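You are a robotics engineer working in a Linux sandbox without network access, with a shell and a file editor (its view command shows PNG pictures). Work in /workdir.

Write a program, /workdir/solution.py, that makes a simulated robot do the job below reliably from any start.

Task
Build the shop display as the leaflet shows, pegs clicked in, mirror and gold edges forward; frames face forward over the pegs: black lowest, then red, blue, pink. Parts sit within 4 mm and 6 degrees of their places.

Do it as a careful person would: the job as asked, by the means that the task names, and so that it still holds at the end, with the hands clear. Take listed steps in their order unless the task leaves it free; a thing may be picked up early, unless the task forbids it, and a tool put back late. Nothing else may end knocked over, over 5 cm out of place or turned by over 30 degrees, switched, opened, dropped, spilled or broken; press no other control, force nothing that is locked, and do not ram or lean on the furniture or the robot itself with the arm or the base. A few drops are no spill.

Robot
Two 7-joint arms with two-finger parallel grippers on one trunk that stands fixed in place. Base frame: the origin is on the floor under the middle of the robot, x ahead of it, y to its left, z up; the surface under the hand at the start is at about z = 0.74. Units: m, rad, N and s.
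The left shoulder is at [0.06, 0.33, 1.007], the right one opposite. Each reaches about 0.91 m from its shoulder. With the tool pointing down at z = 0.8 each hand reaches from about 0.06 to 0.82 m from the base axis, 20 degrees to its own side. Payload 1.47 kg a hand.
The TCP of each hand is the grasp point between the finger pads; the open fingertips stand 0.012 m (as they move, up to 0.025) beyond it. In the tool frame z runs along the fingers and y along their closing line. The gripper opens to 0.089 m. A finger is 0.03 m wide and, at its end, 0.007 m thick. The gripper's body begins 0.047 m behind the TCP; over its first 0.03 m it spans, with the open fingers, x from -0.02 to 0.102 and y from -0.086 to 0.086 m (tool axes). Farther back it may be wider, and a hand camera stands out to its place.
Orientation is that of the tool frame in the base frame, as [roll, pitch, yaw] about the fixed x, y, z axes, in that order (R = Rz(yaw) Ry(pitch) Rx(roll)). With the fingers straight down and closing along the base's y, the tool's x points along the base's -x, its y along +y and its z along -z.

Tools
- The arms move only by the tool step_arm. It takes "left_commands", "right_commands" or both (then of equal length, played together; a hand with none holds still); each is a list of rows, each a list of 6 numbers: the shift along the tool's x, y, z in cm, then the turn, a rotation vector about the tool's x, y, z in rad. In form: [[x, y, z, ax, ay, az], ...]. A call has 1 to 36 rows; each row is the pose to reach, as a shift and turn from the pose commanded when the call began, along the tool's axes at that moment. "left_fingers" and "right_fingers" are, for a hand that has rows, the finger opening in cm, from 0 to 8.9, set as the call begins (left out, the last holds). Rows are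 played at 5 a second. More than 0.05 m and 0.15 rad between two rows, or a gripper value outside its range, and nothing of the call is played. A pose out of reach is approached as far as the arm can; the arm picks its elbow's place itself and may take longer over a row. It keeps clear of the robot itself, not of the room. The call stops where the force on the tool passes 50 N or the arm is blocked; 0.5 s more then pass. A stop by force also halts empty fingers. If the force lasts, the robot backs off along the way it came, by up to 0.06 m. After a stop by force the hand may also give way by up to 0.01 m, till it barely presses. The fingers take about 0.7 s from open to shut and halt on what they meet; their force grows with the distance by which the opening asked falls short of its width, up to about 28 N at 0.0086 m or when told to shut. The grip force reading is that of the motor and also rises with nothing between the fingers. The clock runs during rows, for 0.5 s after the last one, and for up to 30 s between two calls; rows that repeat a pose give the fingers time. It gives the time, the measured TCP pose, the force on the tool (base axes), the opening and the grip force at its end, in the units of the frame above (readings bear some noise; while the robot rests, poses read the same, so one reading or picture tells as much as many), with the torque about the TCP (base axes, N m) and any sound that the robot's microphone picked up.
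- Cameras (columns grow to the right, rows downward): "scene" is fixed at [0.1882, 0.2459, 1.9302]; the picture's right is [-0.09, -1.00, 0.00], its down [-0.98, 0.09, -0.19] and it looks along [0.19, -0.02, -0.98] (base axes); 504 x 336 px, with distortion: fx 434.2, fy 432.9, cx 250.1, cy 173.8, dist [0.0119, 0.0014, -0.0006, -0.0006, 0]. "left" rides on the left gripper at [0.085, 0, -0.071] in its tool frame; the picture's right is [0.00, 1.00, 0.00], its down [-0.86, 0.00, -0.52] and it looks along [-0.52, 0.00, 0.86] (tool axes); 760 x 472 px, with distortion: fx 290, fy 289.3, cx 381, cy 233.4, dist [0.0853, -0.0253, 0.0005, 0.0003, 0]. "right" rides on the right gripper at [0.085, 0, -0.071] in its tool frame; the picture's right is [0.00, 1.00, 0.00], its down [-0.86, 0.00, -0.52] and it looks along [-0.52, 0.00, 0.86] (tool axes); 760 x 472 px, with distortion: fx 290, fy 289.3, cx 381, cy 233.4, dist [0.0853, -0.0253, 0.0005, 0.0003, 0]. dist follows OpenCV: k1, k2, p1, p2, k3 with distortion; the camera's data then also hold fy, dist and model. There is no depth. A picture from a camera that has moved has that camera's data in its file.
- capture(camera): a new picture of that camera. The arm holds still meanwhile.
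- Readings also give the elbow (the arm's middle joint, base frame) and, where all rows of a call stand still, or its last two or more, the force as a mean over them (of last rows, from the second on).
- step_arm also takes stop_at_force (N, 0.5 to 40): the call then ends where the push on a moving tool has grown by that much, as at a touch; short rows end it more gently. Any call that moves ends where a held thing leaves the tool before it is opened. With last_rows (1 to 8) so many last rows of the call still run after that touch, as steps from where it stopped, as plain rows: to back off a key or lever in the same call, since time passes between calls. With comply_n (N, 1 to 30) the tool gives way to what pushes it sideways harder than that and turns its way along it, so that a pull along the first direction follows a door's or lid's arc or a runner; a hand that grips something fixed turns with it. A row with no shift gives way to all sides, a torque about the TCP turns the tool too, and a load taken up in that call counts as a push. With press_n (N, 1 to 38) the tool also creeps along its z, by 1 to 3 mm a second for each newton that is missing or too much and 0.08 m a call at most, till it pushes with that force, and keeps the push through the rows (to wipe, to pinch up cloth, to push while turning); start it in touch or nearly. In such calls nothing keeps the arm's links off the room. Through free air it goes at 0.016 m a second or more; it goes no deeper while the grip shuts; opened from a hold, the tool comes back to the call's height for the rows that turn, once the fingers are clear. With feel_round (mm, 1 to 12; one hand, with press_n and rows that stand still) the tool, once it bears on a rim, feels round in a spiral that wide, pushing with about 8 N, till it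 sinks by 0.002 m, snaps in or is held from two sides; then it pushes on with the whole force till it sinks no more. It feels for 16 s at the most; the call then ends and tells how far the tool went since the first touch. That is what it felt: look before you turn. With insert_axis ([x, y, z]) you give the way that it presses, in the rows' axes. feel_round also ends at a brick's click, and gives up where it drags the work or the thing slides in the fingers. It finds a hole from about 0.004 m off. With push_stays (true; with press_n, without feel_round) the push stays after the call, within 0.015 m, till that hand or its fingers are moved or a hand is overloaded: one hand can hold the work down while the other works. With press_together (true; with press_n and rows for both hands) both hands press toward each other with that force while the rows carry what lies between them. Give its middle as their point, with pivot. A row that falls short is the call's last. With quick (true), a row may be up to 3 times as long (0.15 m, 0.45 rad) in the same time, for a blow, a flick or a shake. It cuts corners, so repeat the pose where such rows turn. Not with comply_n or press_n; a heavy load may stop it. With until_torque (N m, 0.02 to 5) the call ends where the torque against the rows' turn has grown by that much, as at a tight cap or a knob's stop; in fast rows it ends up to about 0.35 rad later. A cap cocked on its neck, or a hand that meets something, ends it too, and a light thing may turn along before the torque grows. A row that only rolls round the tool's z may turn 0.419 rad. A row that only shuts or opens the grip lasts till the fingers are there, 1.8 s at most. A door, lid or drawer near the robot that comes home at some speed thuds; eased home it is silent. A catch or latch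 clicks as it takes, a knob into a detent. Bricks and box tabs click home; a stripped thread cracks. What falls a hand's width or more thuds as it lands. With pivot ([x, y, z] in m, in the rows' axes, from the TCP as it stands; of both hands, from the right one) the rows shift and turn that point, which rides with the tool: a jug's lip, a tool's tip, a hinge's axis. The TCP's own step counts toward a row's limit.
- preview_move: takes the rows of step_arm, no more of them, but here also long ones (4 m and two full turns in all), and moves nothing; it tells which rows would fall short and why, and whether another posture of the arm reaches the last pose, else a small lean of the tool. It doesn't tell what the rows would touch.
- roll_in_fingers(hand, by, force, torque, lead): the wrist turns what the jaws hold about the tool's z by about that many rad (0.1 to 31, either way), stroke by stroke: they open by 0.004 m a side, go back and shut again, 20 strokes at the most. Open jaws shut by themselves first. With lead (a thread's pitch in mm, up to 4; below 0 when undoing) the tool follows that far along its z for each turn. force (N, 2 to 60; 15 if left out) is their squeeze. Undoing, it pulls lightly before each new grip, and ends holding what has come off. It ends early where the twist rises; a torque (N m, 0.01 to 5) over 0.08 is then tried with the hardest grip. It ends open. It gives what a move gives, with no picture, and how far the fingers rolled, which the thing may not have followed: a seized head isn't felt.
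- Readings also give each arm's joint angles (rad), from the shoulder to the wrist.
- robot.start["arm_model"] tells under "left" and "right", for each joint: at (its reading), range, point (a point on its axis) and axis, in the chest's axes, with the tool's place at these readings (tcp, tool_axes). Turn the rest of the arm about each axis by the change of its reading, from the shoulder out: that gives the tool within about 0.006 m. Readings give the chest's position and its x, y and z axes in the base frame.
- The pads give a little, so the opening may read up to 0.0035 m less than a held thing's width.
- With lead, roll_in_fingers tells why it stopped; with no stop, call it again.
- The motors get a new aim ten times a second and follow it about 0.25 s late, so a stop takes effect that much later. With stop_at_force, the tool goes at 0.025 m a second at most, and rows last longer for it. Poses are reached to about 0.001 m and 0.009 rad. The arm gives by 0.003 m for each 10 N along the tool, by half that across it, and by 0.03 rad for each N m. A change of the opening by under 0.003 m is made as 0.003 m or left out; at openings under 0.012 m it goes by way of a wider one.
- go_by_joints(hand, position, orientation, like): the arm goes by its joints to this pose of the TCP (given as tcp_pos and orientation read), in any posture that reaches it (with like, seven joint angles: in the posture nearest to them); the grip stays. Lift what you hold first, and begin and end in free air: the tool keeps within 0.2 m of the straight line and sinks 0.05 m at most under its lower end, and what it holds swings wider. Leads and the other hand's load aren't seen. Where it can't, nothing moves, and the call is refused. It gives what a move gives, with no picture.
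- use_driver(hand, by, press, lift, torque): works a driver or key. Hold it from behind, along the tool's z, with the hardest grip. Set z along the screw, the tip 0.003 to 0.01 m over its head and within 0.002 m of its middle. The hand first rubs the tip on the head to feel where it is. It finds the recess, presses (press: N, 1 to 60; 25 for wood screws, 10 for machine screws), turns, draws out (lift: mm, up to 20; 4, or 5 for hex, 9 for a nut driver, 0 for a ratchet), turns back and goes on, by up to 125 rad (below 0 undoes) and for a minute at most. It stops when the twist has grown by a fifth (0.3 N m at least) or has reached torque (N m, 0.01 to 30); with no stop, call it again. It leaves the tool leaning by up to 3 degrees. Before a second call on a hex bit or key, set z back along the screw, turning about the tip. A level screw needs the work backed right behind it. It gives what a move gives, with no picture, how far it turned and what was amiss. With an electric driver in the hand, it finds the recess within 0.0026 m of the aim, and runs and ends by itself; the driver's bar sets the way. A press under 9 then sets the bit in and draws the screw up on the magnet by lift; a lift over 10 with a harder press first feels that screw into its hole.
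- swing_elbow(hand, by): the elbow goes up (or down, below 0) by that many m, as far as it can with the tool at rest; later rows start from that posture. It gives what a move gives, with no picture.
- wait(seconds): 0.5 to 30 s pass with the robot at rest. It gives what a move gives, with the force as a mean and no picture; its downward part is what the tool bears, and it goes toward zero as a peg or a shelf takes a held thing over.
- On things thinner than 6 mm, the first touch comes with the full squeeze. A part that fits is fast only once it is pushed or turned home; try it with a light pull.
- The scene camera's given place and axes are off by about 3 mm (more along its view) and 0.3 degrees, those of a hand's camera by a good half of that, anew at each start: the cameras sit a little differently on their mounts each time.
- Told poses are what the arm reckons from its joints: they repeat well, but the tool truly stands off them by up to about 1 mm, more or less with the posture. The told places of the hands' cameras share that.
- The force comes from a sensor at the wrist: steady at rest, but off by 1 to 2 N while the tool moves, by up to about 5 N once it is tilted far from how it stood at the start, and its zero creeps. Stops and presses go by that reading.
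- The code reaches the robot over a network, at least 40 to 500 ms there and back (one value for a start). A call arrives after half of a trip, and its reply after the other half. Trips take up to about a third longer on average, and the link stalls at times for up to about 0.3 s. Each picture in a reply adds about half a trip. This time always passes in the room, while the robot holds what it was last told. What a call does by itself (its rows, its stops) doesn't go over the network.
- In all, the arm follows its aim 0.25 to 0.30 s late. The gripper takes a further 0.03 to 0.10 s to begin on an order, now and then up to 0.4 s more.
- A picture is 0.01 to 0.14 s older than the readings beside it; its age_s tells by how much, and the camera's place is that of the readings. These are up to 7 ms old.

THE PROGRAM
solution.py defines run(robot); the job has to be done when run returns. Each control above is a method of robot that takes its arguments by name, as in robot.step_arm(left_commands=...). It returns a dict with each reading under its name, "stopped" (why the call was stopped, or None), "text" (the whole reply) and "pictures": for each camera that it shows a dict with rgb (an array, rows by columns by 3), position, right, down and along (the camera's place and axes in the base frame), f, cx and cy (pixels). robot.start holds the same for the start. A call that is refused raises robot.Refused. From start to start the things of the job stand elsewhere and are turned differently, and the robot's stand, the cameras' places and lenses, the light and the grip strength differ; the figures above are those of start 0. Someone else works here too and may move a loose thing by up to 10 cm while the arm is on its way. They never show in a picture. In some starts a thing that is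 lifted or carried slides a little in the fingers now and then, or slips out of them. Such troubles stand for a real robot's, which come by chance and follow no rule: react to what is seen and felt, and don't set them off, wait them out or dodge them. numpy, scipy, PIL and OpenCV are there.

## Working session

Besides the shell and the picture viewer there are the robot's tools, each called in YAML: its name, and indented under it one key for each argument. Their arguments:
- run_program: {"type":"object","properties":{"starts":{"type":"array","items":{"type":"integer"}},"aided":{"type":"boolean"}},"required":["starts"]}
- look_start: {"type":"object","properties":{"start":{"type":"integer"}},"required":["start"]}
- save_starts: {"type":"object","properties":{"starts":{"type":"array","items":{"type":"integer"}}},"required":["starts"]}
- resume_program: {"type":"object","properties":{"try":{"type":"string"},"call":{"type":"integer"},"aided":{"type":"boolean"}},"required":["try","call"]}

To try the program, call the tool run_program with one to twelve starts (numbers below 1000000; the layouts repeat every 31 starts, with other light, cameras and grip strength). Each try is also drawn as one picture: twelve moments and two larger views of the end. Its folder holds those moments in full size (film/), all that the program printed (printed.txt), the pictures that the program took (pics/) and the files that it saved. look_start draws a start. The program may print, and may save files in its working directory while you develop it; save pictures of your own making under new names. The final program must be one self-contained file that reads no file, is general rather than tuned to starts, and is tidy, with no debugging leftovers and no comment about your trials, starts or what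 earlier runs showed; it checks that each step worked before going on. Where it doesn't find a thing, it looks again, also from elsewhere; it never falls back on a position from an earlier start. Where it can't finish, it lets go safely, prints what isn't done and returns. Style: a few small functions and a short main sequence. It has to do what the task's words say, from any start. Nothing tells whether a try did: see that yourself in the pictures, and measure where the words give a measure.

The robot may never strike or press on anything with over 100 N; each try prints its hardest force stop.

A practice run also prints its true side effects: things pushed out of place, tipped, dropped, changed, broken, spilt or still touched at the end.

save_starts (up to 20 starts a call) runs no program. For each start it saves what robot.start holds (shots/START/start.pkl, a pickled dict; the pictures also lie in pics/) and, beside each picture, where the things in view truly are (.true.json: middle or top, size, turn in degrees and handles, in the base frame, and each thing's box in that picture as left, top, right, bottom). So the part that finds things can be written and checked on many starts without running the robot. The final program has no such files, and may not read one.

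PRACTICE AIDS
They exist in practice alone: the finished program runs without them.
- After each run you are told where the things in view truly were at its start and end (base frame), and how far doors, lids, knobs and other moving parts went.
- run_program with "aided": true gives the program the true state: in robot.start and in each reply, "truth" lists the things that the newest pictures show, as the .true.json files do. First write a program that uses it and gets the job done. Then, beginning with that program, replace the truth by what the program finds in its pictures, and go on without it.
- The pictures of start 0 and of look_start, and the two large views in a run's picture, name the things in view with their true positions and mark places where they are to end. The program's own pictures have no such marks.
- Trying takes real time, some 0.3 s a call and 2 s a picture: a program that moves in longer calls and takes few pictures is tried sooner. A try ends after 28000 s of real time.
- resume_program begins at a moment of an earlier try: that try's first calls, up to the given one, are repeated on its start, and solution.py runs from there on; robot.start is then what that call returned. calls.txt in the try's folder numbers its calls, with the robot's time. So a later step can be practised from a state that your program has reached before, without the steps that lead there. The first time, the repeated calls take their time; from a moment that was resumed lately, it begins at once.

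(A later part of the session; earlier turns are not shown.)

run_program:
  starts: [218,219,221,224,227,230,233,236,239,242,245,247]

```text
start 218: the program ran to its end; ended at 1267 s after 487 calls; force stops 0; side effects: none; picture: runs/044_start218/film.png
truly, at the start (base frame, m): display plinth middle [0.479, 0.133, 0.75], turned -95.0 degrees; stepped side panel middle [0.608, 0.356, 0.819], turned 6.0 degrees; stepped side panel middle [0.613, 0.308, 0.819], turned 6.0 degrees; display shelf middle [0.463, 0.567, 0.754], turned -103.0 degrees; display frame middle [0.521, -0.322, 0.763], turned -173.0 degrees; display shelf middle [0.539, 0.55, 0.754], turned -103.0 degrees; display frame middle [0.38, -0.242, 0.763], turned -85.0 degrees; display shelf middle [0.616, 0.533, 0.754], turned -103.0 degrees; display frame middle [0.65, -0.215, 0.763], turned -79.0 degrees; display shelf middle [0.692, 0.516, 0.754], turned -103.0 degrees; display frame middle [0.432, -0.194, 0.763], turned -91.0 degrees; mirror panel middle [0.595, -0.004, 0.8], turned 0.0 degrees; header sign middle [0.716, 0.16, 0.76], turned -146.0 degrees; name plate middle [0.595, -0.076, 0.763], turned 0.0 degrees; nose peg middle [0.556, -0.161, 0.746], turned 142.0 degrees; nose peg middle [0.499, -0.117, 0.746], turned 2.0 degrees
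truly, at the end (base frame, m): display plinth middle [0.478, 0.133, 0.75], turned -95.0 degrees; stepped side panel middle [0.48, 0.054, 0.823], turned -5.0 degrees; stepped side panel middle [0.494, 0.21, 0.823], turned -5.0 degrees; display shelf middle [0.401, 0.14, 0.784], turned -95.0 degrees; display frame middle [0.393, 0.14, 0.81], turned -95.0 degrees; display shelf middle [0.451, 0.135, 0.812], turned -95.0 degrees; display frame middle [0.443, 0.139, 0.838], turned -96.0 degrees; display shelf middle [0.5, 0.131, 0.84], turned -95.0 degrees; display frame middle [0.492, 0.131, 0.866], turned -95.0 degrees; display shelf middle [0.55, 0.127, 0.868], turned -95.0 degrees; display frame middle [0.543, 0.129, 0.894], turned -95.0 degrees; mirror panel middle [0.587, 0.123, 0.92], turned -95.0 degrees; header sign middle [0.587, 0.124, 0.984], turned 85.0 degrees; name plate middle [0.363, 0.143, 0.767], turned -95.0 degrees; nose peg middle [0.44, 0.136, 0.821], turned -103.0 degrees; nose peg middle [0.539, 0.128, 0.877], turned 52.0 degrees
the display is built

start 219: the program ran to its end; ended at 1204 s after 525 calls; force stops 0; side effects: none; picture: runs/044_start219/film.png
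truly, at the start (base frame, m): display plinth middle [0.463, 0.25, 0.75], turned -90.0 degrees; stepped side panel middle [0.448, 0.437, 0.819], turned 2.0 degrees; stepped side panel middle [0.449, 0.389, 0.819], turned 2.0 degrees; display shelf middle [0.406, 0.585, 0.754], turned -96.0 degrees; display frame middle [0.477, -0.208, 0.763], turned -108.0 degrees; display shelf middle [0.483, 0.577, 0.754], turned -96.0 degrees; display frame middle [0.3, -0.118, 0.763], turned -85.0 degrees; display shelf middle [0.561, 0.569, 0.754], turned -96.0 degrees; display frame middle [0.596, -0.13, 0.763], turned -66.0 degrees; display shelf middle [0.638, 0.561, 0.754], turned -96.0 degrees; display frame middle [0.379, -0.148, 0.763], turned -114.0 degrees; mirror panel middle [0.495, 0.096, 0.8], turned 0.0 degrees; header sign middle [0.739, 0.13, 0.76], turned 71.0 degrees; name plate middle [0.495, 0.024, 0.763], turned 0.0 degrees; nose peg middle [0.246, 0.258, 0.746], turned -136.0 degrees; nose peg middle [0.509, -0.017, 0.746], turned 66.0 degrees
truly, at the end (base frame, m): display plinth middle [0.463, 0.25, 0.75], turned -90.0 degrees; stepped side panel middle [0.472, 0.172, 0.823], turned 0.0 degrees; stepped side panel middle [0.472, 0.328, 0.823], turned 0.0 degrees; display shelf middle [0.386, 0.25, 0.784], turned -90.0 degrees; display frame middle [0.378, 0.25, 0.81], turned -90.0 degrees; display shelf middle [0.435, 0.25, 0.812], turned -90.0 degrees; display frame middle [0.427, 0.251, 0.838], turned -91.0 degrees; display shelf middle [0.485, 0.25, 0.84], turned -90.0 degrees; display frame middle [0.477, 0.249, 0.866], turned -90.0 degrees; display shelf middle [0.535, 0.25, 0.868], turned -90.0 degrees; display frame middle [0.528, 0.25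, 0.894], turned -90.0 degrees; mirror panel middle [0.572, 0.25, 0.92], turned -90.0 degrees; header sign middle [0.572, 0.25, 0.984], turned -90.0 degrees; name plate middle [0.347, 0.25, 0.767], turned 90.0 degrees; nose peg middle [0.474, 0.25, 0.849], turned 0.0 degrees; nose peg middle [0.524, 0.25, 0.877], turned 71.0 degrees
truly, parts that move: right temple turns from 0 (shut) to 90 (open) degrees: 0 at the start, 0 to 0 on the way, 0 at the end
the peg is not where it was
there is no room round the peg
the peg is not where it was
the peg slipped out of the fingers
the header slipped out of the fingers
the display is built

start 221: the program ran to its end; ended at 1171 s after 515 calls; force stops 0; side effects: none; picture: runs/044_start221/film.png
truly, at the start (base frame, m): display plinth middle [0.469, 0.239, 0.75], turned 91.0 degrees; stepped side panel middle [0.503, 0.449, 0.819], turned 8.0 degrees; stepped side panel middle [0.51, 0.401, 0.819], turned 8.0 degrees; display shelf middle [0.422, 0.619, 0.754], turned -97.0 degrees; display frame middle [0.525, -0.086, 0.763], turned -120.0 degrees; display shelf middle [0.499, 0.609, 0.754], turned -97.0 degrees; display frame middle [0.361, -0.105, 0.763], turned -93.0 degrees; display shelf middle [0.577, 0.6, 0.754], turned -97.0 degrees; display frame middle [0.669, -0.1, 0.763], turned -92.0 degrees; display shelf middle [0.654, 0.591, 0.754], turned -97.0 degrees; display frame middle [0.446, -0.125, 0.763], turned -89.0 degrees; mirror panel middle [0.564, 0.103, 0.8], turned 0.0 degrees; header sign middle [0.565, 0.067, 0.766], turned 0.0 degrees; name plate middle [0.565, 0.031, 0.763], turned 0.0 degrees; nose peg middle [0.319, -0.111, 0.746], turned -16.0 degrees;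 nose peg middle [0.31, 0.117, 0.746], turned 98.0 degrees
truly, at the end (base frame, m): display plinth middle [0.469, 0.239, 0.75], turned 91.0 degrees; stepped side panel middle [0.458, 0.317, 0.823], turned -179.0 degrees; stepped side panel middle [0.462, 0.161, 0.823], turned -179.0 degrees; display shelf middle [0.547, 0.241, 0.784], turned 92.0 degrees; display frame middle [0.556, 0.24, 0.81], turned 94.0 degrees; display shelf middle [0.496, 0.24, 0.812], turned 91.0 degrees; display frame middle [0.505, 0.24, 0.838], turned 91.0 degrees; display shelf middle [0.446, 0.239, 0.84], turned 91.0 degrees; display frame middle [0.454, 0.237, 0.866], turned 91.0 degrees; display shelf middle [0.396, 0.237, 0.868], turned 91.0 degrees; display frame middle [0.404, 0.237, 0.894], turned 91.0 degrees; mirror panel middle [0.36, 0.237, 0.92], turned 91.0 degrees; header sign middle [0.36, 0.237, 0.984], turned 92.0 degrees; name plate middle [0.585, 0.243, 0.767], turned 92.0 degrees; nose peg middle [0.558, 0.241, 0.793], turned -165.0 degrees; steel test ball middle [0.327, 0.469, 0.752], turned -92.0 degrees
the display is built

start 224: the program ran to its end; ended at 1240 s after 538 calls; force stops 0; side effects: none; picture: runs/044_start224/film.png
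truly, at the start (base frame, m): display plinth middle [0.726, 0.08, 0.75], turned 84.0 degrees; stepped side panel middle [0.717, 0.316, 0.819], turned 2.0 degrees; stepped side panel middle [0.719, 0.268, 0.819], turned 2.0 degrees; display shelf middle [0.499, 0.464, 0.754], turned -88.0 degrees; display frame middle [0.653, -0.264, 0.763], turned -77.0 degrees; display shelf middle [0.577, 0.466, 0.754], turned -88.0 degrees; display frame middle [0.51, -0.242, 0.763], turned -100.0 degrees; display shelf middle [0.655, 0.468, 0.754], turned -88.0 degrees; display frame middle [0.76, -0.3, 0.763], turned -84.0 degrees; display shelf middle [0.733, 0.47, 0.754], turned -88.0 degrees; display frame middle [0.58, -0.255, 0.763], turned -108.0 degrees; mirror panel middle [0.655, -0.063, 0.8], turned 1.0 degrees; header sign middle [0.713, -0.25, 0.76], turned 88.0 degrees; name plate middle [0.657, -0.135, 0.763], turned 1.0 degrees; nose peg middle [0.526, 0.035, 0.746], turned 162.0 degrees; nose peg middle [0.906, -0.145, 0.746], turned 83.0 degrees
truly, at the end (base frame, m): display plinth middle [0.62, 0.112, 0.75], turned 87.0 degrees; stepped side panel middle [0.615, 0.191, 0.823], turned 177.0 degrees; stepped side panel middle [0.606, 0.035, 0.823], turned 177.0 degrees; display shelf middle [0.697, 0.108, 0.784], turned 87.0 degrees; display frame middle [0.705, 0.107, 0.81], turned 87.0 degrees; display shelf middle [0.647, 0.111, 0.812], turned 87.0 degrees; display frame middle [0.655, 0.109, 0.838], turned 87.0 degrees; display shelf middle [0.597, 0.114, 0.84], turned 87.0 degrees; display frame middle [0.605, 0.112, 0.866], turned 87.0 degrees; display shelf middle [0.547, 0.117, 0.868], turned 87.0 degrees; display frame middle [0.555, 0.115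, 0.894], turned 86.0 degrees; mirror panel middle [0.511, 0.118, 0.92], turned 87.0 degrees; header sign middle [0.511, 0.119, 0.984], turned 87.0 degrees; name plate middle [0.736, 0.106, 0.767], turned -93.0 degrees; nose peg middle [0.708, 0.107, 0.793], turned -118.0 degrees; nose peg middle [0.608, 0.113, 0.849], turned 69.0 degrees
truly, parts that move: left temple turns from 8 (shut) to 90 (open) degrees: 8 at the start, 8 to 8 on the way, 8 at the end; right temple turns from 0 (shut) to 90 (open) degrees: 0 at the start, 0 to 0 on the way, 0 at the end
the display is built

start 227: the program ran to its end; ended at 1351 s after 405 calls; force stops 0; side effects: none; picture: runs/044_start227/film.png
truly, at the start (base frame, m): display plinth middle [0.604, 0.257, 0.75], turned -84.0 degrees; stepped side panel middle [0.614, 0.462, 0.819], turned -4.0 degrees; stepped side panel middle [0.61, 0.414, 0.819], turned -4.0 degrees; display shelf middle [0.446, 0.618, 0.754], turned -87.0 degrees; display frame middle [0.6, -0.111, 0.763], turned -106.0 degrees; display shelf middle [0.524, 0.623, 0.754], turned -87.0 degrees; display frame middle [0.45, -0.104, 0.763], turned -111.0 degrees; display shelf middle [0.602, 0.627, 0.754], turned -87.0 degrees; display frame middle [0.706, -0.088, 0.763], turned -94.0 degrees; display shelf middle [0.68, 0.631, 0.754], turned -87.0 degrees; display frame middle [0.526, -0.12, 0.763], turned -92.0 degrees; mirror panel middle [0.666, 0.092, 0.8], turned -3.0 degrees; header sign middle [0.861, -0.028, 0.76], turned -87.0 degrees; name plate middle [0.661, 0.02, 0.763], turned -3.0 degrees; nose peg middle [0.428, 0.27, 0.746], turned -106.0 degrees; nose peg middle [0.744, -0.063, 0.746], turned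 -81.0 degrees
truly, at the end (base frame, m): display plinth middle [0.603, 0.251, 0.75], turned -86.0 degrees; stepped side panel middle [0.607, 0.33, 0.823], turned 4.0 degrees; stepped side panel middle [0.618, 0.174, 0.823], turned 4.0 degrees; display shelf middle [0.526, 0.246, 0.784], turned -86.0 degrees; display frame middle [0.6, -0.111, 0.763], turned -106.0 degrees; display shelf middle [0.576, 0.249, 0.812], turned -86.0 degrees; display frame middle [0.45, -0.104, 0.763], turned -111.0 degrees; display shelf middle [0.625, 0.253, 0.84], turned -86.0 degrees; display frame middle [0.706, -0.088, 0.763], turned -94.0 degrees; display shelf middle [0.676, 0.256, 0.868], turned -86.0 degrees; display frame middle [0.526, -0.12, 0.763], turned -92.0 degrees; mirror panel middle [0.666, 0.092, 0.8], turned -3.0 degrees; header sign middle [0.861, -0.028, 0.76], turned -87.0 degrees; name plate middle [0.661, 0.02, 0.763], turned -3.0 degrees; nose peg middle [0.515, 0.245, 0.793], turned 171.0 degrees; nose peg middle [0.615, 0.252, 0.849], turned 60.0 degrees
the peg slipped out of the fingers
the hands can not get at the peg
the hands can not get at the peg
the hands can not get at the peg
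the hands can not get at the peg
the hands can not get at the peg
the hands can not get at the peg
the hands can not get at the peg
the hands can not get at the peg
the hands can not get at the peg
the hands can not get at the peg
the hands can not get at the peg
the hands can not get at the peg
the hands can not get at the peg
the hands can not get at the peg
the hands can not get at the peg
no peg could be put in its place
not done: peg, mirror, header, name plate, black frame, red frame, blue frame, pink frame

start 230: the program ran to its end; ended at 1262 s after 536 calls; force stops 0; side effects: none; picture: runs/044_start230/film.png
truly, at the start (base frame, m): display plinth middle [0.662, 0.134, 0.75], turned -89.0 degrees; stepped side panel middle [0.57, 0.355, 0.819], turned -7.0 degrees; stepped side panel middle [0.564, 0.307, 0.819], turned -7.0 degrees; display shelf middle [0.41, 0.558, 0.754], turned -99.0 degrees; display frame middle [0.58, -0.252, 0.763], turned -98.0 degrees; display shelf middle [0.487, 0.545, 0.754], turned -99.0 degrees; display frame middle [0.435, -0.232, 0.763], turned -80.0 degrees; display shelf middle [0.564, 0.533, 0.754], turned -99.0 degrees; display frame middle [0.662, -0.197, 0.763], turned -79.0 degrees; display shelf middle [0.641, 0.521, 0.754], turned -99.0 degrees; display frame middle [0.513, -0.248, 0.763], turned -93.0 degrees; mirror panel middle [0.564, -0.003, 0.8], turned 0.0 degrees; header sign middle [0.564, -0.039, 0.766], turned 0.0 degrees; name plate middle [0.564, -0.075, 0.763], turned 0.0 degrees; nose peg middle [0.692, -0.083, 0.746], turned -76.0 degrees; nose peg middle [0.597, -0.153, 0.746], turned 145.0 degrees
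truly, at the end (base frame, m): display plinth middle [0.582, 0.134, 0.75], turned -90.0 degrees; stepped side panel middle [0.592, 0.212, 0.823], turned 0.0 degrees; stepped side panel middle [0.591, 0.056, 0.823], turned 0.0 degrees; display shelf middle [0.505, 0.134, 0.784], turned -90.0 degrees; display frame middle [0.497, 0.133, 0.81], turned -91.0 degrees; display shelf middle [0.555, 0.134, 0.812], turned -90.0 degrees; display frame middle [0.547, 0.133, 0.838], turned -91.0 degrees; display shelf middle [0.605, 0.134, 0.84], turned -90.0 degrees; display frame middle [0.596, 0.136, 0.866], turned -90.0 degrees; display shelf middle [0.655, 0.133, 0.868], turned -90.0 degrees; display frame middle [0.647, 0.135, 0.894], turned -90.0 degrees; mirror panel middle [0.691, 0.133, 0.92], turned -90.0 degrees; header sign middle [0.691, 0.133, 0.984], turned -90.0 degrees; name plate middle [0.466, 0.134, 0.767], turned -90.0 degrees; nose peg middle [0.594, 0.134, 0.849], turned 91.0 degrees; nose peg middle [0.644, 0.133, 0.877], turned 86.0 degrees
the peg is not where it was
the display is built

start 233: the program ran to its end; ended at 1797 s after 691 calls; force stops 0; side effects: none; picture: runs/044_start233/film.png
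truly, at the start (base frame, m): display plinth middle [0.724, 0.166, 0.75], turned -92.0 degrees; stepped side panel middle [0.664, 0.353, 0.819], turned -1.0 degrees; stepped side panel middle [0.664, 0.305, 0.819], turned -1.0 degrees; display shelf middle [0.603, 0.489, 0.754], turned -64.0 degrees; display frame middle [0.63, -0.118, 0.763], turned 0.0 degrees; display shelf middle [0.673, 0.524, 0.754], turned -64.0 degrees; display frame middle [0.518, -0.18, 0.763], turned -97.0 degrees; display shelf middle [0.743, 0.558, 0.754], turned -64.0 degrees; display frame middle [0.816, -0.203, 0.763], turned -62.0 degrees; display shelf middle [0.813, 0.593, 0.754], turned -64.0 degrees; display frame middle [0.674, -0.217, 0.763], turned -91.0 degrees; mirror panel middle [0.699, 0.013, 0.8], turned 0.0 degrees; header sign middle [0.699, -0.023, 0.766], turned 0.0 degrees; name plate middle [0.699, -0.059, 0.763], turned 0.0 degrees; nose peg middle [0.56, -0.211, 0.746], turned 1.0 degrees; nose peg middle [0.451, -0.164, 0.746], turned -37.0 degrees
truly, at the end (base frame, m): display plinth middle [0.667, 0.153, 0.75], turned -99.0 degrees; stepped side panel middle [0.688, 0.229, 0.823], turned -9.0 degrees; stepped side panel middle [0.663, 0.075, 0.823], turned -9.0 degrees; display shelf middle [0.591, 0.165, 0.784], turned -99.0 degrees; display frame middle [0.583, 0.167, 0.81], turned -99.0 degrees; display shelf middle [0.64, 0.157, 0.812], turned -99.0 degrees; display frame middle [0.632, 0.159, 0.838], turned -99.0 degrees; display shelf middle [0.689, 0.149, 0.84], turned -99.0 degrees; display frame middle [0.682, 0.151, 0.866], turned -100.0 degrees; display shelf middle [0.738, 0.141, 0.868], turned -99.0 degrees; display frame middle [0.731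, 0.143, 0.894], turned -99.0 degrees; mirror panel middle [0.774, 0.136, 0.92], turned -99.0 degrees; header sign middle [0.774, 0.136, 0.984], turned 81.0 degrees; name plate middle [0.552, 0.171, 0.767], turned 81.0 degrees; nose peg middle [0.728, 0.143, 0.877], turned 109.0 degrees; nose peg middle [0.58, 0.167, 0.793], turned 51.0 degrees
the peg is not where it was
the mirror does not go into its place
the right hand found no way
there is no room round the blue frame
the display is built

start 236: the program ran to its end; ended at 1308 s after 520 calls; force stops 0; side effects: none; picture: runs/044_start236/film.png
truly, at the start (base frame, m): display plinth middle [0.598, 0.088, 0.75], turned 97.0 degrees; stepped side panel middle [0.588, 0.29, 0.819], turned 1.0 degrees; stepped side panel middle [0.589, 0.242, 0.819], turned 1.0 degrees; display shelf middle [0.416, 0.416, 0.754], turned -71.0 degrees; display frame middle [0.561, -0.236, 0.763], turned 99.0 degrees; display shelf middle [0.49, 0.441, 0.754], turned -71.0 degrees; display frame middle [0.41, -0.282, 0.763], turned -96.0 degrees; display shelf middle [0.564, 0.466, 0.754], turned -71.0 degrees; display frame middle [0.626, -0.231, 0.763], turned -92.0 degrees; display shelf middle [0.638, 0.491, 0.754], turned -71.0 degrees; display frame middle [0.505, -0.279, 0.763], turned -75.0 degrees; mirror panel middle [0.595, -0.054, 0.8], turned 0.0 degrees; header sign middle [0.366, 0.068, 0.76], turned -86.0 degrees; name plate middle [0.595, -0.126, 0.763], turned 0.0 degrees; nose peg middle [0.813, -0.101, 0.746], turned 86.0 degrees; nose peg middle [0.451, -0.184, 0.746], turned 92.0 degrees
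truly, at the end (base frame, m): display plinth middle [0.598, 0.088, 0.75], turned 97.0 degrees; stepped side panel middle [0.58, 0.164, 0.823], turned -173.0 degrees; stepped side panel middle [0.598, 0.009, 0.823], turned -173.0 degrees; display shelf middle [0.675, 0.097, 0.784], turned 97.0 degrees; display frame middle [0.682, 0.097, 0.81], turned 96.0 degrees; display shelf middle [0.626, 0.091, 0.812], turned 97.0 degrees; display frame middle [0.634, 0.092, 0.838], turned 97.0 degrees; display shelf middle [0.576, 0.085, 0.84], turned 97.0 degrees; display frame middle [0.584, 0.085, 0.866], turned 97.0 degrees; display shelf middle [0.526, 0.079, 0.868], turned 97.0 degrees; display frame middle [0.535, 0.078, 0.894], turned 96.0 degrees; mirror panel middle [0.49, 0.075, 0.92], turned 97.0 degrees; header sign middle [0.49, 0.075, 0.984], turned -83.0 degrees; name plate middle [0.713, 0.101, 0.767], turned -83.0 degrees; nose peg middle [0.537, 0.081, 0.877], turned 150.0 degrees; nose peg middle [0.686, 0.098, 0.793], turned 98.0 degrees
the display is built

start 239: the program ran to its end; ended at 989 s after 448 calls; force stops 0; side effects: none; picture: runs/044_start239/film.png
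truly, at the start (base frame, m): display plinth middle [0.455, 0.128, 0.75], turned 89.0 degrees; stepped side panel middle [0.524, 0.362, 0.819], turned -6.0 degrees; stepped side panel middle [0.519, 0.314, 0.819], turned -6.0 degrees; display shelf middle [0.43, 0.562, 0.754], turned -101.0 degrees; display frame middle [0.687, -0.216, 0.763], turned -126.0 degrees; display shelf middle [0.507, 0.547, 0.754], turned -101.0 degrees; display frame middle [0.357, -0.184, 0.763], turned -117.0 degrees; display shelf middle [0.583, 0.532, 0.754], turned -101.0 degrees; display frame middle [0.613, -0.223, 0.763], turned -86.0 degrees; display shelf middle [0.66, 0.517, 0.754], turned -101.0 degrees; display frame middle [0.458, -0.217, 0.763], turned -114.0 degrees; mirror panel middle [0.545, -0.004, 0.8], turned 0.0 degrees; header sign middle [0.697, -0.054, 0.76], turned 91.0 degrees; name plate middle [0.545, -0.076, 0.763], turned 0.0 degrees; nose peg middle [0.505, 0.264, 0.746], turned 4.0 degrees; nose peg middle [0.528, -0.166, 0.746], turned 21.0 degrees
truly, at the end (base frame, m): display plinth middle [0.455, 0.128, 0.75], turned 89.0 degrees; stepped side panel middle [0.444, 0.05, 0.823], turned 179.0 degrees; stepped side panel middle [0.448, 0.206, 0.823], turned 179.0 degrees; display shelf middle [0.532, 0.126, 0.784], turned 89.0 degrees; display frame middle [0.54, 0.125, 0.81], turned 88.0 degrees; display shelf middle [0.482, 0.127, 0.812], turned 89.0 degrees; display frame middle [0.49, 0.126, 0.838], turned 89.0 degrees; display shelf middle [0.432, 0.128, 0.84], turned 89.0 degrees; display frame middle [0.441, 0.128, 0.866], turned 89.0 degrees; display shelf middle [0.382, 0.13, 0.868], turned 89.0 degrees; display frame middle [0.389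, 0.129, 0.894], turned 88.0 degrees; mirror panel middle [0.346, 0.13, 0.92], turned 89.0 degrees; header sign middle [0.346, 0.13, 0.984], turned 89.0 degrees; name plate middle [0.571, 0.126, 0.767], turned 89.0 degrees; nose peg middle [0.443, 0.128, 0.849], turned -61.0 degrees; nose peg middle [0.543, 0.126, 0.793], turned 87.0 degrees
the fingers missed the peg
the display is built

start 242: the program ran to its end; ended at 1001 s after 468 calls; force stops 0; side effects: none; picture: runs/044_start242/film.png
truly, at the start (base frame, m): display plinth middle [0.563, 0.25, 0.75], turned -90.0 degrees; stepped side panel middle [0.631, 0.453, 0.819], turned 4.0 degrees; stepped side panel middle [0.634, 0.405, 0.819], turned 4.0 degrees; display shelf middle [0.39, 0.61, 0.754], turned -88.0 degrees; display frame middle [0.761, -0.011, 0.763], turned 11.0 degrees; display shelf middle [0.468, 0.612, 0.754], turned -88.0 degrees; display frame middle [0.412, -0.122, 0.763], turned -85.0 degrees; display shelf middle [0.546, 0.615, 0.754], turned -88.0 degrees; display frame middle [0.718, -0.114, 0.763], turned -105.0 degrees; display shelf middle [0.624, 0.617, 0.754], turned -88.0 degrees; display frame middle [0.492, -0.091, 0.763], turned -111.0 degrees; mirror panel middle [0.572, 0.11, 0.8], turned 2.0 degrees; header sign middle [0.78, 0.171, 0.76], turned 141.0 degrees; name plate middle [0.574, 0.038, 0.763], turned 2.0 degrees; nose peg middle [0.398, 0.255, 0.746], turned 23.0 degrees; nose peg middle [0.474, -0.202, 0.746], turned -78.0 degrees
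truly, at the end (base frame, m): display plinth middle [0.563, 0.25, 0.75], turned -90.0 degrees; stepped side panel middle [0.572, 0.172, 0.823], turned 0.0 degrees; stepped side panel middle [0.572, 0.328, 0.823], turned 0.0 degrees; display shelf middle [0.485, 0.25, 0.784], turned -90.0 degrees; display frame middle [0.478, 0.25, 0.81], turned -90.0 degrees; display shelf middle [0.535, 0.25, 0.812], turned -90.0 degrees; display frame middle [0.527, 0.249, 0.838], turned -90.0 degrees; display shelf middle [0.585, 0.25, 0.84], turned -90.0 degrees; display frame middle [0.578, 0.25, 0.866], turned -90.0 degrees; display shelf middle [0.635, 0.25, 0.868], turned -90.0 degrees; display frame middle [0.627, 0.251, 0.894], turned -90.0 degrees; mirror panel middle [0.672, 0.25, 0.92], turned -90.0 degrees; header sign middle [0.672, 0.25, 0.984], turned 90.0 degrees; name plate middle [0.447, 0.25, 0.767], turned -90.0 degrees; nose peg middle [0.474, 0.25, 0.793], turned 119.0 degrees; nose peg middle [0.574, 0.25, 0.849], turned 119.0 degrees
the display is built

start 245: the program ran to its end; ended at 1132 s after 487 calls; force stops 0; side effects: none; picture: runs/044_start245/film.png
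truly, at the start (base frame, m): display plinth middle [0.487, 0.185, 0.75], turned -95.0 degrees; stepped side panel middle [0.573, 0.398, 0.819], turned 5.0 degrees; stepped side panel middle [0.577, 0.351, 0.819], turned 5.0 degrees; display shelf middle [0.371, 0.539, 0.754], turned -69.0 degrees; display frame middle [0.516, -0.221, 0.763], turned 95.0 degrees; display shelf middle [0.444, 0.567, 0.754], turned -69.0 degrees; display frame middle [0.361, -0.168, 0.763], turned -83.0 degrees; display shelf middle [0.517, 0.595, 0.754], turned -69.0 degrees; display frame middle [0.689, -0.158, 0.763], turned -82.0 degrees; display shelf middle [0.59, 0.623, 0.754], turned -69.0 degrees; display frame middle [0.476, -0.186, 0.763], turned -90.0 degrees; mirror panel middle [0.545, 0.046, 0.8], turned 0.0 degrees; header sign middle [0.792, 0.118, 0.76], turned 79.0 degrees; name plate middle [0.545, -0.026, 0.763], turned 0.0 degrees; nose peg middle [0.601, -0.111, 0.746], turned -57.0 degrees; nose peg middle [0.426, -0.209, 0.746], turned 178.0 degrees
truly, at the end (base frame, m): display plinth middle [0.487, 0.185, 0.75], turned -95.0 degrees; stepped side panel middle [0.49, 0.106, 0.823], turned -5.0 degrees; stepped side panel middle [0.503, 0.261, 0.823], turned -5.0 degrees; display shelf middle [0.411, 0.191, 0.784], turned -95.0 degrees; display frame middle [0.402, 0.192, 0.81], turned -95.0 degrees; display shelf middle [0.46, 0.187, 0.812], turned -95.0 degrees; display frame middle [0.452, 0.187, 0.838], turned -95.0 degrees; display shelf middle [0.51, 0.182, 0.84], turned -95.0 degrees; display frame middle [0.502, 0.184, 0.866], turned -95.0 degrees; display shelf middle [0.56, 0.178, 0.868], turned -95.0 degrees; display frame middle [0.551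, 0.18, 0.894], turned -95.0 degrees; mirror panel middle [0.596, 0.175, 0.92], turned -95.0 degrees; header sign middle [0.596, 0.174, 0.984], turned 85.0 degrees; name plate middle [0.372, 0.195, 0.767], turned 85.0 degrees; nose peg middle [0.499, 0.183, 0.849], turned -126.0 degrees; nose peg middle [0.449, 0.188, 0.821], turned 53.0 degrees
truly, parts that move: right temple turns from 0 (shut) to 90 (open) degrees: 0 at the start, 0 to 0.1 on the way, 0.1 at the end; left temple turns from 8 (shut) to 90 (open) degrees: 8 at the start, 8 to 8 on the way, 8 at the end
the fingers missed the black frame
there is no room round the black frame
the display is built

start 247: the program ran to its end; ended at 1352 s after 592 calls; force stops 0; side effects: none; picture: runs/044_start247/film.png
truly, at the start (base frame, m): display plinth middle [0.5, 0.253, 0.75], turned -92.0 degrees; stepped side panel middle [0.509, 0.457, 0.819], turned -3.0 degrees; stepped side panel middle [0.506, 0.409, 0.819], turned -3.0 degrees; display shelf middle [0.35, 0.652, 0.754], turned -99.0 degrees; display frame middle [0.547, -0.077, 0.763], turned 93.0 degrees; display shelf middle [0.427, 0.64, 0.754], turned -99.0 degrees; display frame middle [0.381, -0.162, 0.763], turned -99.0 degrees; display shelf middle [0.504, 0.628, 0.754], turned -99.0 degrees; display frame middle [0.614, -0.147, 0.763], turned -103.0 degrees; display shelf middle [0.581, 0.616, 0.754], turned -99.0 degrees; display frame middle [0.464, -0.082, 0.763], turned -120.0 degrees; mirror panel middle [0.545, 0.096, 0.8], turned 0.0 degrees; header sign middle [0.325, 0.156, 0.76], turned -82.0 degrees; name plate middle [0.545, 0.024, 0.763], turned 0.0 degrees; nose peg middle [0.38,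 -0.032, 0.746], turned -161.0 degrees; nose peg middle [0.416, 0.123, 0.746], turned -115.0 degrees
truly, at the end (base frame, m): display plinth middle [0.5, 0.253, 0.75], turned -92.0 degrees; stepped side panel middle [0.512, 0.331, 0.823], turned -2.0 degrees; stepped side panel middle [0.507, 0.175, 0.823], turned -2.0 degrees; display shelf middle [0.423, 0.256, 0.784], turned -92.0 degrees; display frame middle [0.416, 0.257, 0.81], turned -92.0 degrees; display shelf middle [0.473, 0.254, 0.812], turned -92.0 degrees; display frame middle [0.465, 0.255, 0.838], turned -92.0 degrees; display shelf middle [0.522, 0.252, 0.84], turned -92.0 degrees; display frame middle [0.514, 0.252, 0.866], turned -92.0 degrees; display shelf middle [0.572, 0.251, 0.868], turned -92.0 degrees; display frame middle [0.564, 0.252, 0.894], turned -92.0 degrees; mirror panel middle [0.609, 0.25, 0.92], turned -92.0 degrees; name plate middle [0.384, 0.257, 0.767], turned 88.0 degrees; nose peg middle [0.462, 0.255, 0.821], turned 116.0 degrees; nose peg middle [0.561, 0.251, 0.877], turned -14.0 degrees; nose peg middle [0.511, 0.253, 0.849], turned 89.0 degrees
the shelf slipped out of the fingers
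there is no room round the peg
the peg is not where it was
the name plate slipped out of the fingers
the pink frame is not where it was
the display is built
```

```bash
cd /workdir && cmp solution.py <(cat src_044/*.py) && echo same && wc -l solution.py && ls runs/044_start227 runs/044_start227/film runs/044_start247 && tail -40 runs/044_start227/printed.txt
```

```text
same
2311 solution.py
runs/044_start227:
calls.txt
film
film.png
pics
printed.txt
solution.py

runs/044_start227/film:
00_0s.png
01_55s.png
02_84s.png
03_134s.png
04_196s.png
05_253s.png
06_356s.png
07_445s.png
08_677s.png
09_1005s.png
10_1143s.png
11_1351s.png

runs/044_start247:
calls.txt
film
film.png
pics
printed.txt
solution.py
the peg slipped out of the fingers
the hands can not get at the peg
the hands can not get at the peg
the hands can not get at the peg
the hands can not get at the peg
the hands can not get at the peg
the hands can not get at the peg
the hands can not get at the peg
the hands can not get at the peg
the hands can not get at the peg
the hands can not get at the peg
the hands can not get at the peg
the hands can not get at the peg
the hands can not get at the peg
the hands can not get at the peg
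the hands can not get at the peg
no peg could be put in its place
not done: peg, mirror, header, name plate, black frame, red frame, blue frame, pink frame
```

View /workdir/runs/044_start227/film.png

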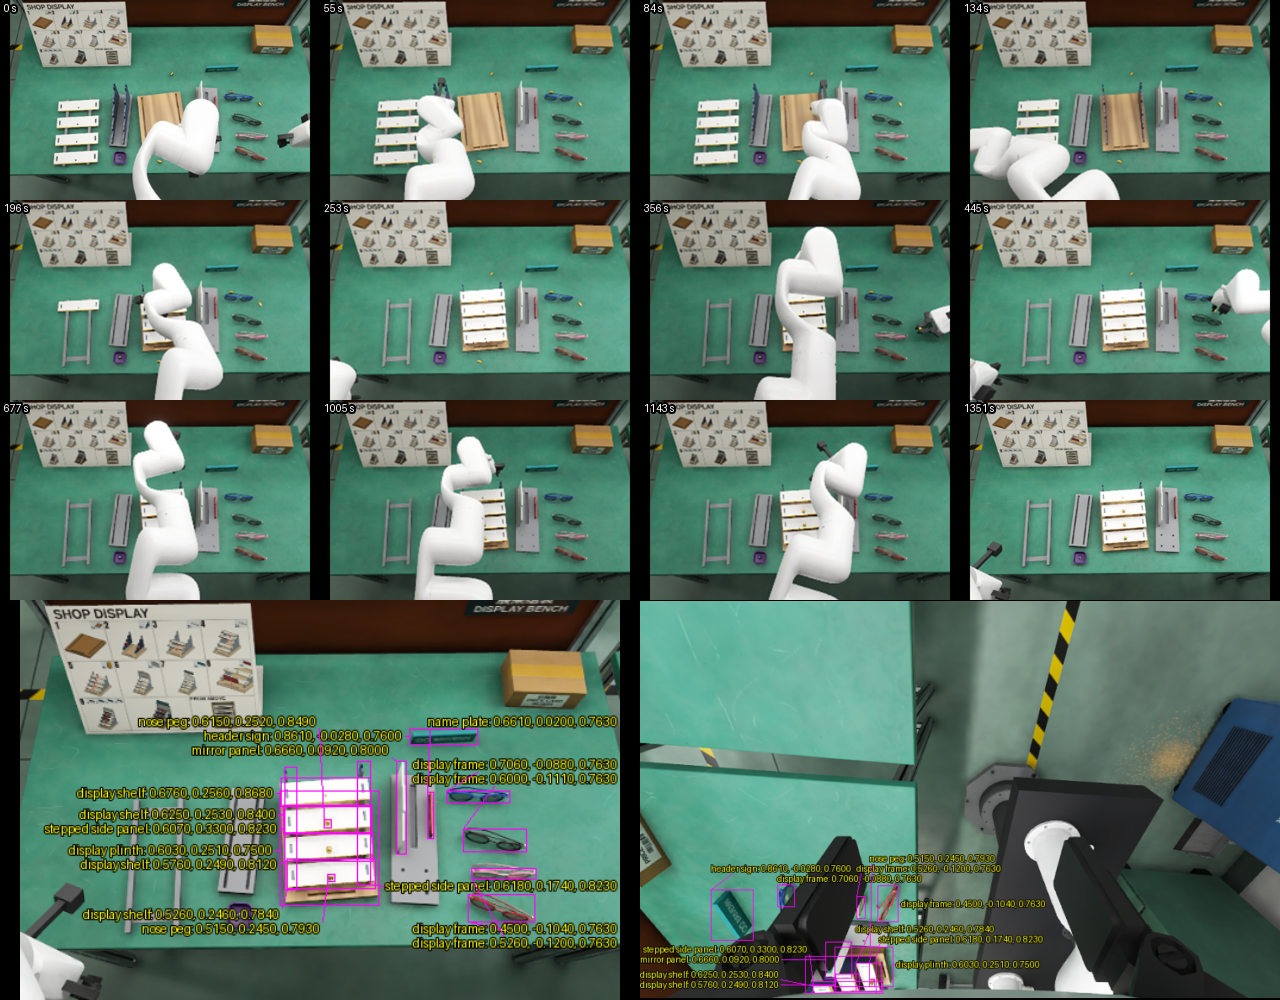

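View /workdir/runs/044_start247/film.png

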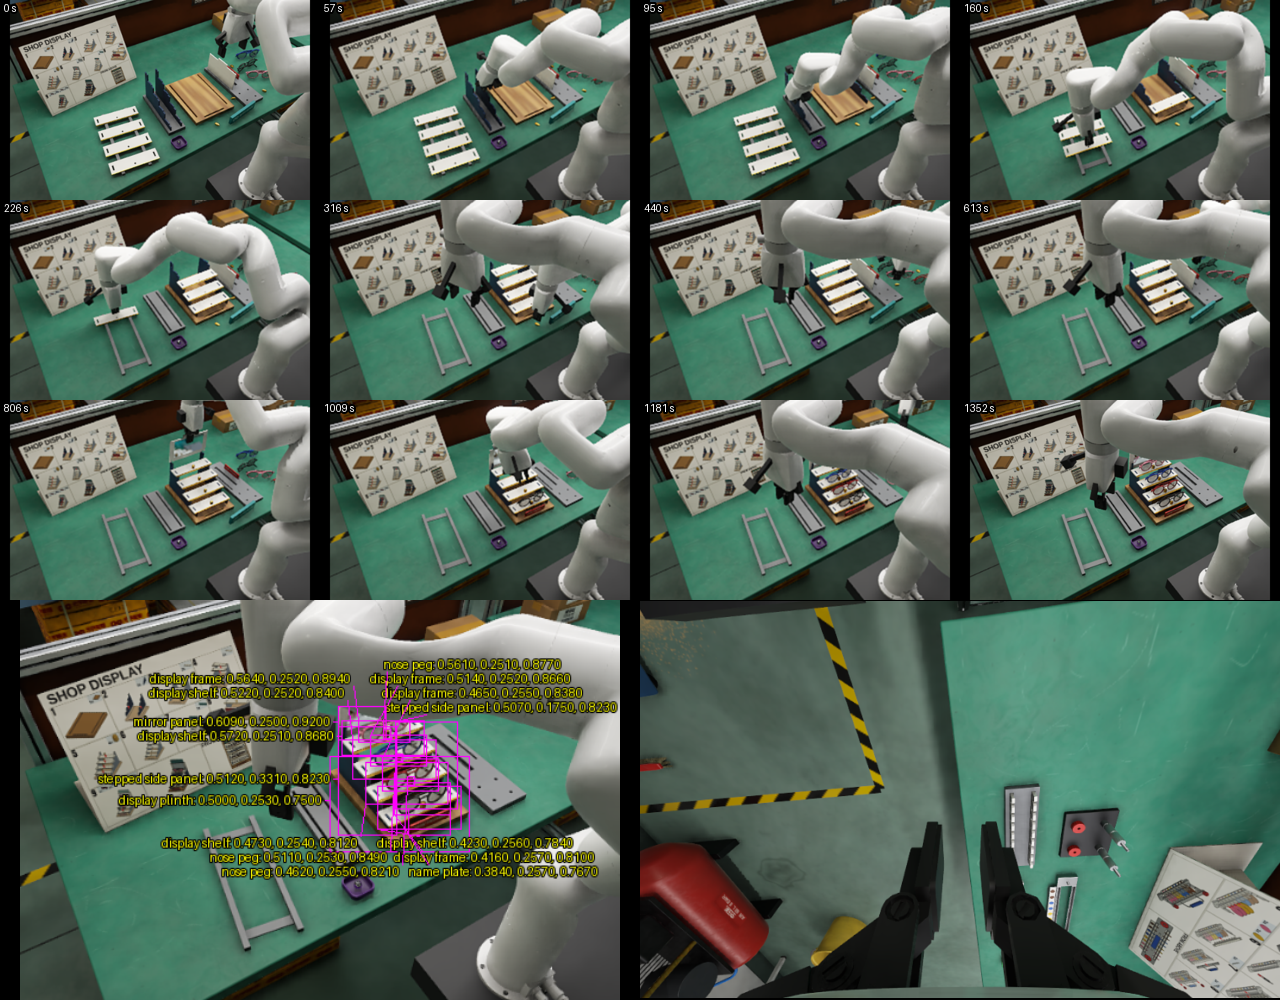

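```bash
cd /workdir && cat runs/044_start247/printed.txt; ls runs/044_start247/pics | grep png | tail -14; ls runs/044_start247/film; echo; ls runs/044_start227/pics | grep png | wc -l; ls runs/044_start227/pics | grep png | tail -30; tail -30 runs/044_start227/calls.txt | cut -c1-200
```

```text
the shelf slipped out of the fingers
there is no room round the peg
the peg is not where it was
the name plate slipped out of the fingers
the pink frame is not where it was
the display is built
600_left.png
604_left.png
609_right.png
621_right.png
623_left.png
626_right.png
628_right.png
630_left.png
635_right.png
639_right.png
642_left.png
645_left.png
647_left.png
649_left.png
00_0s.png
01_57s.png
02_95s.png
03_160s.png
04_226s.png
05_316s.png
06_440s.png
07_613s.png
08_806s.png
09_1009s.png
10_1181s.png
11_1352s.png

139
393_left.png
395_left.png
397_left.png
399_left.png
401_left.png
404_left.png
406_left.png
408_left.png
410_left.png
413_left.png
415_left.png
417_left.png
419_left.png
421_left.png
424_left.png
426_left.png
428_left.png
430_left.png
432_left.png
434_left.png
437_left.png
439_left.png
441_left.png
443_left.png
445_left.png
447_left.png
450_left.png
452_left.png
454_left.png
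456_left.png
376 1149.3 s capture
377 1158.7 s step_arm
378 1158.8 s capture
379 1163.6 s step_arm
380 1163.7 s capture
381 1195.4 s step_arm
382 1195.5 s capture
383 1201.3 s step_arm
384 1201.4 s capture
385 1207.9 s step_arm
386 1208.0 s capture
387 1212.3 s step_arm
388 1212.4 s capture
389 1246.7 s step_arm
390 1246.8 s capture
391 1254.2 s step_arm
392 1254.3 s capture
393 1260.3 s step_arm
394 1260.3 s capture
395 1266.1 s step_arm
396 1266.2 s capture
397 1299.2 s step_arm
398 1299.4 s capture
399 1305.3 s step_arm
400 1305.4 s capture
401 1311.0 s step_arm
402 1311.1 s capture
403 1316.4 s step_arm
404 1316.5 s capture
405 1350.9 s step_arm
```

```bash
cd /workdir && python3 -c "
from PIL import Image, ImageDraw
def sheet(run, names, out):
    im = Image.new('RGB', (1520, 472*((len(names)+1)//2)))
    for i, n in enumerate(names):
        p = Image.open(f'runs/{run}/pics/{n}.png').convert('RGB')
        ImageDraw.Draw(p).text((5,5), n, fill=(255,255,0))
        im.paste(p, (760*(i%2), 472*(i//2)))
    im.save(out)
sheet('044_start247', ['642_left','645_left','647_left','649_left'], '/tmp/s247.png')
sheet('044_start227', ['450_left','452_left','454_left','456_left'], '/tmp/s227.png')
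"
```

```text
(no output)
```

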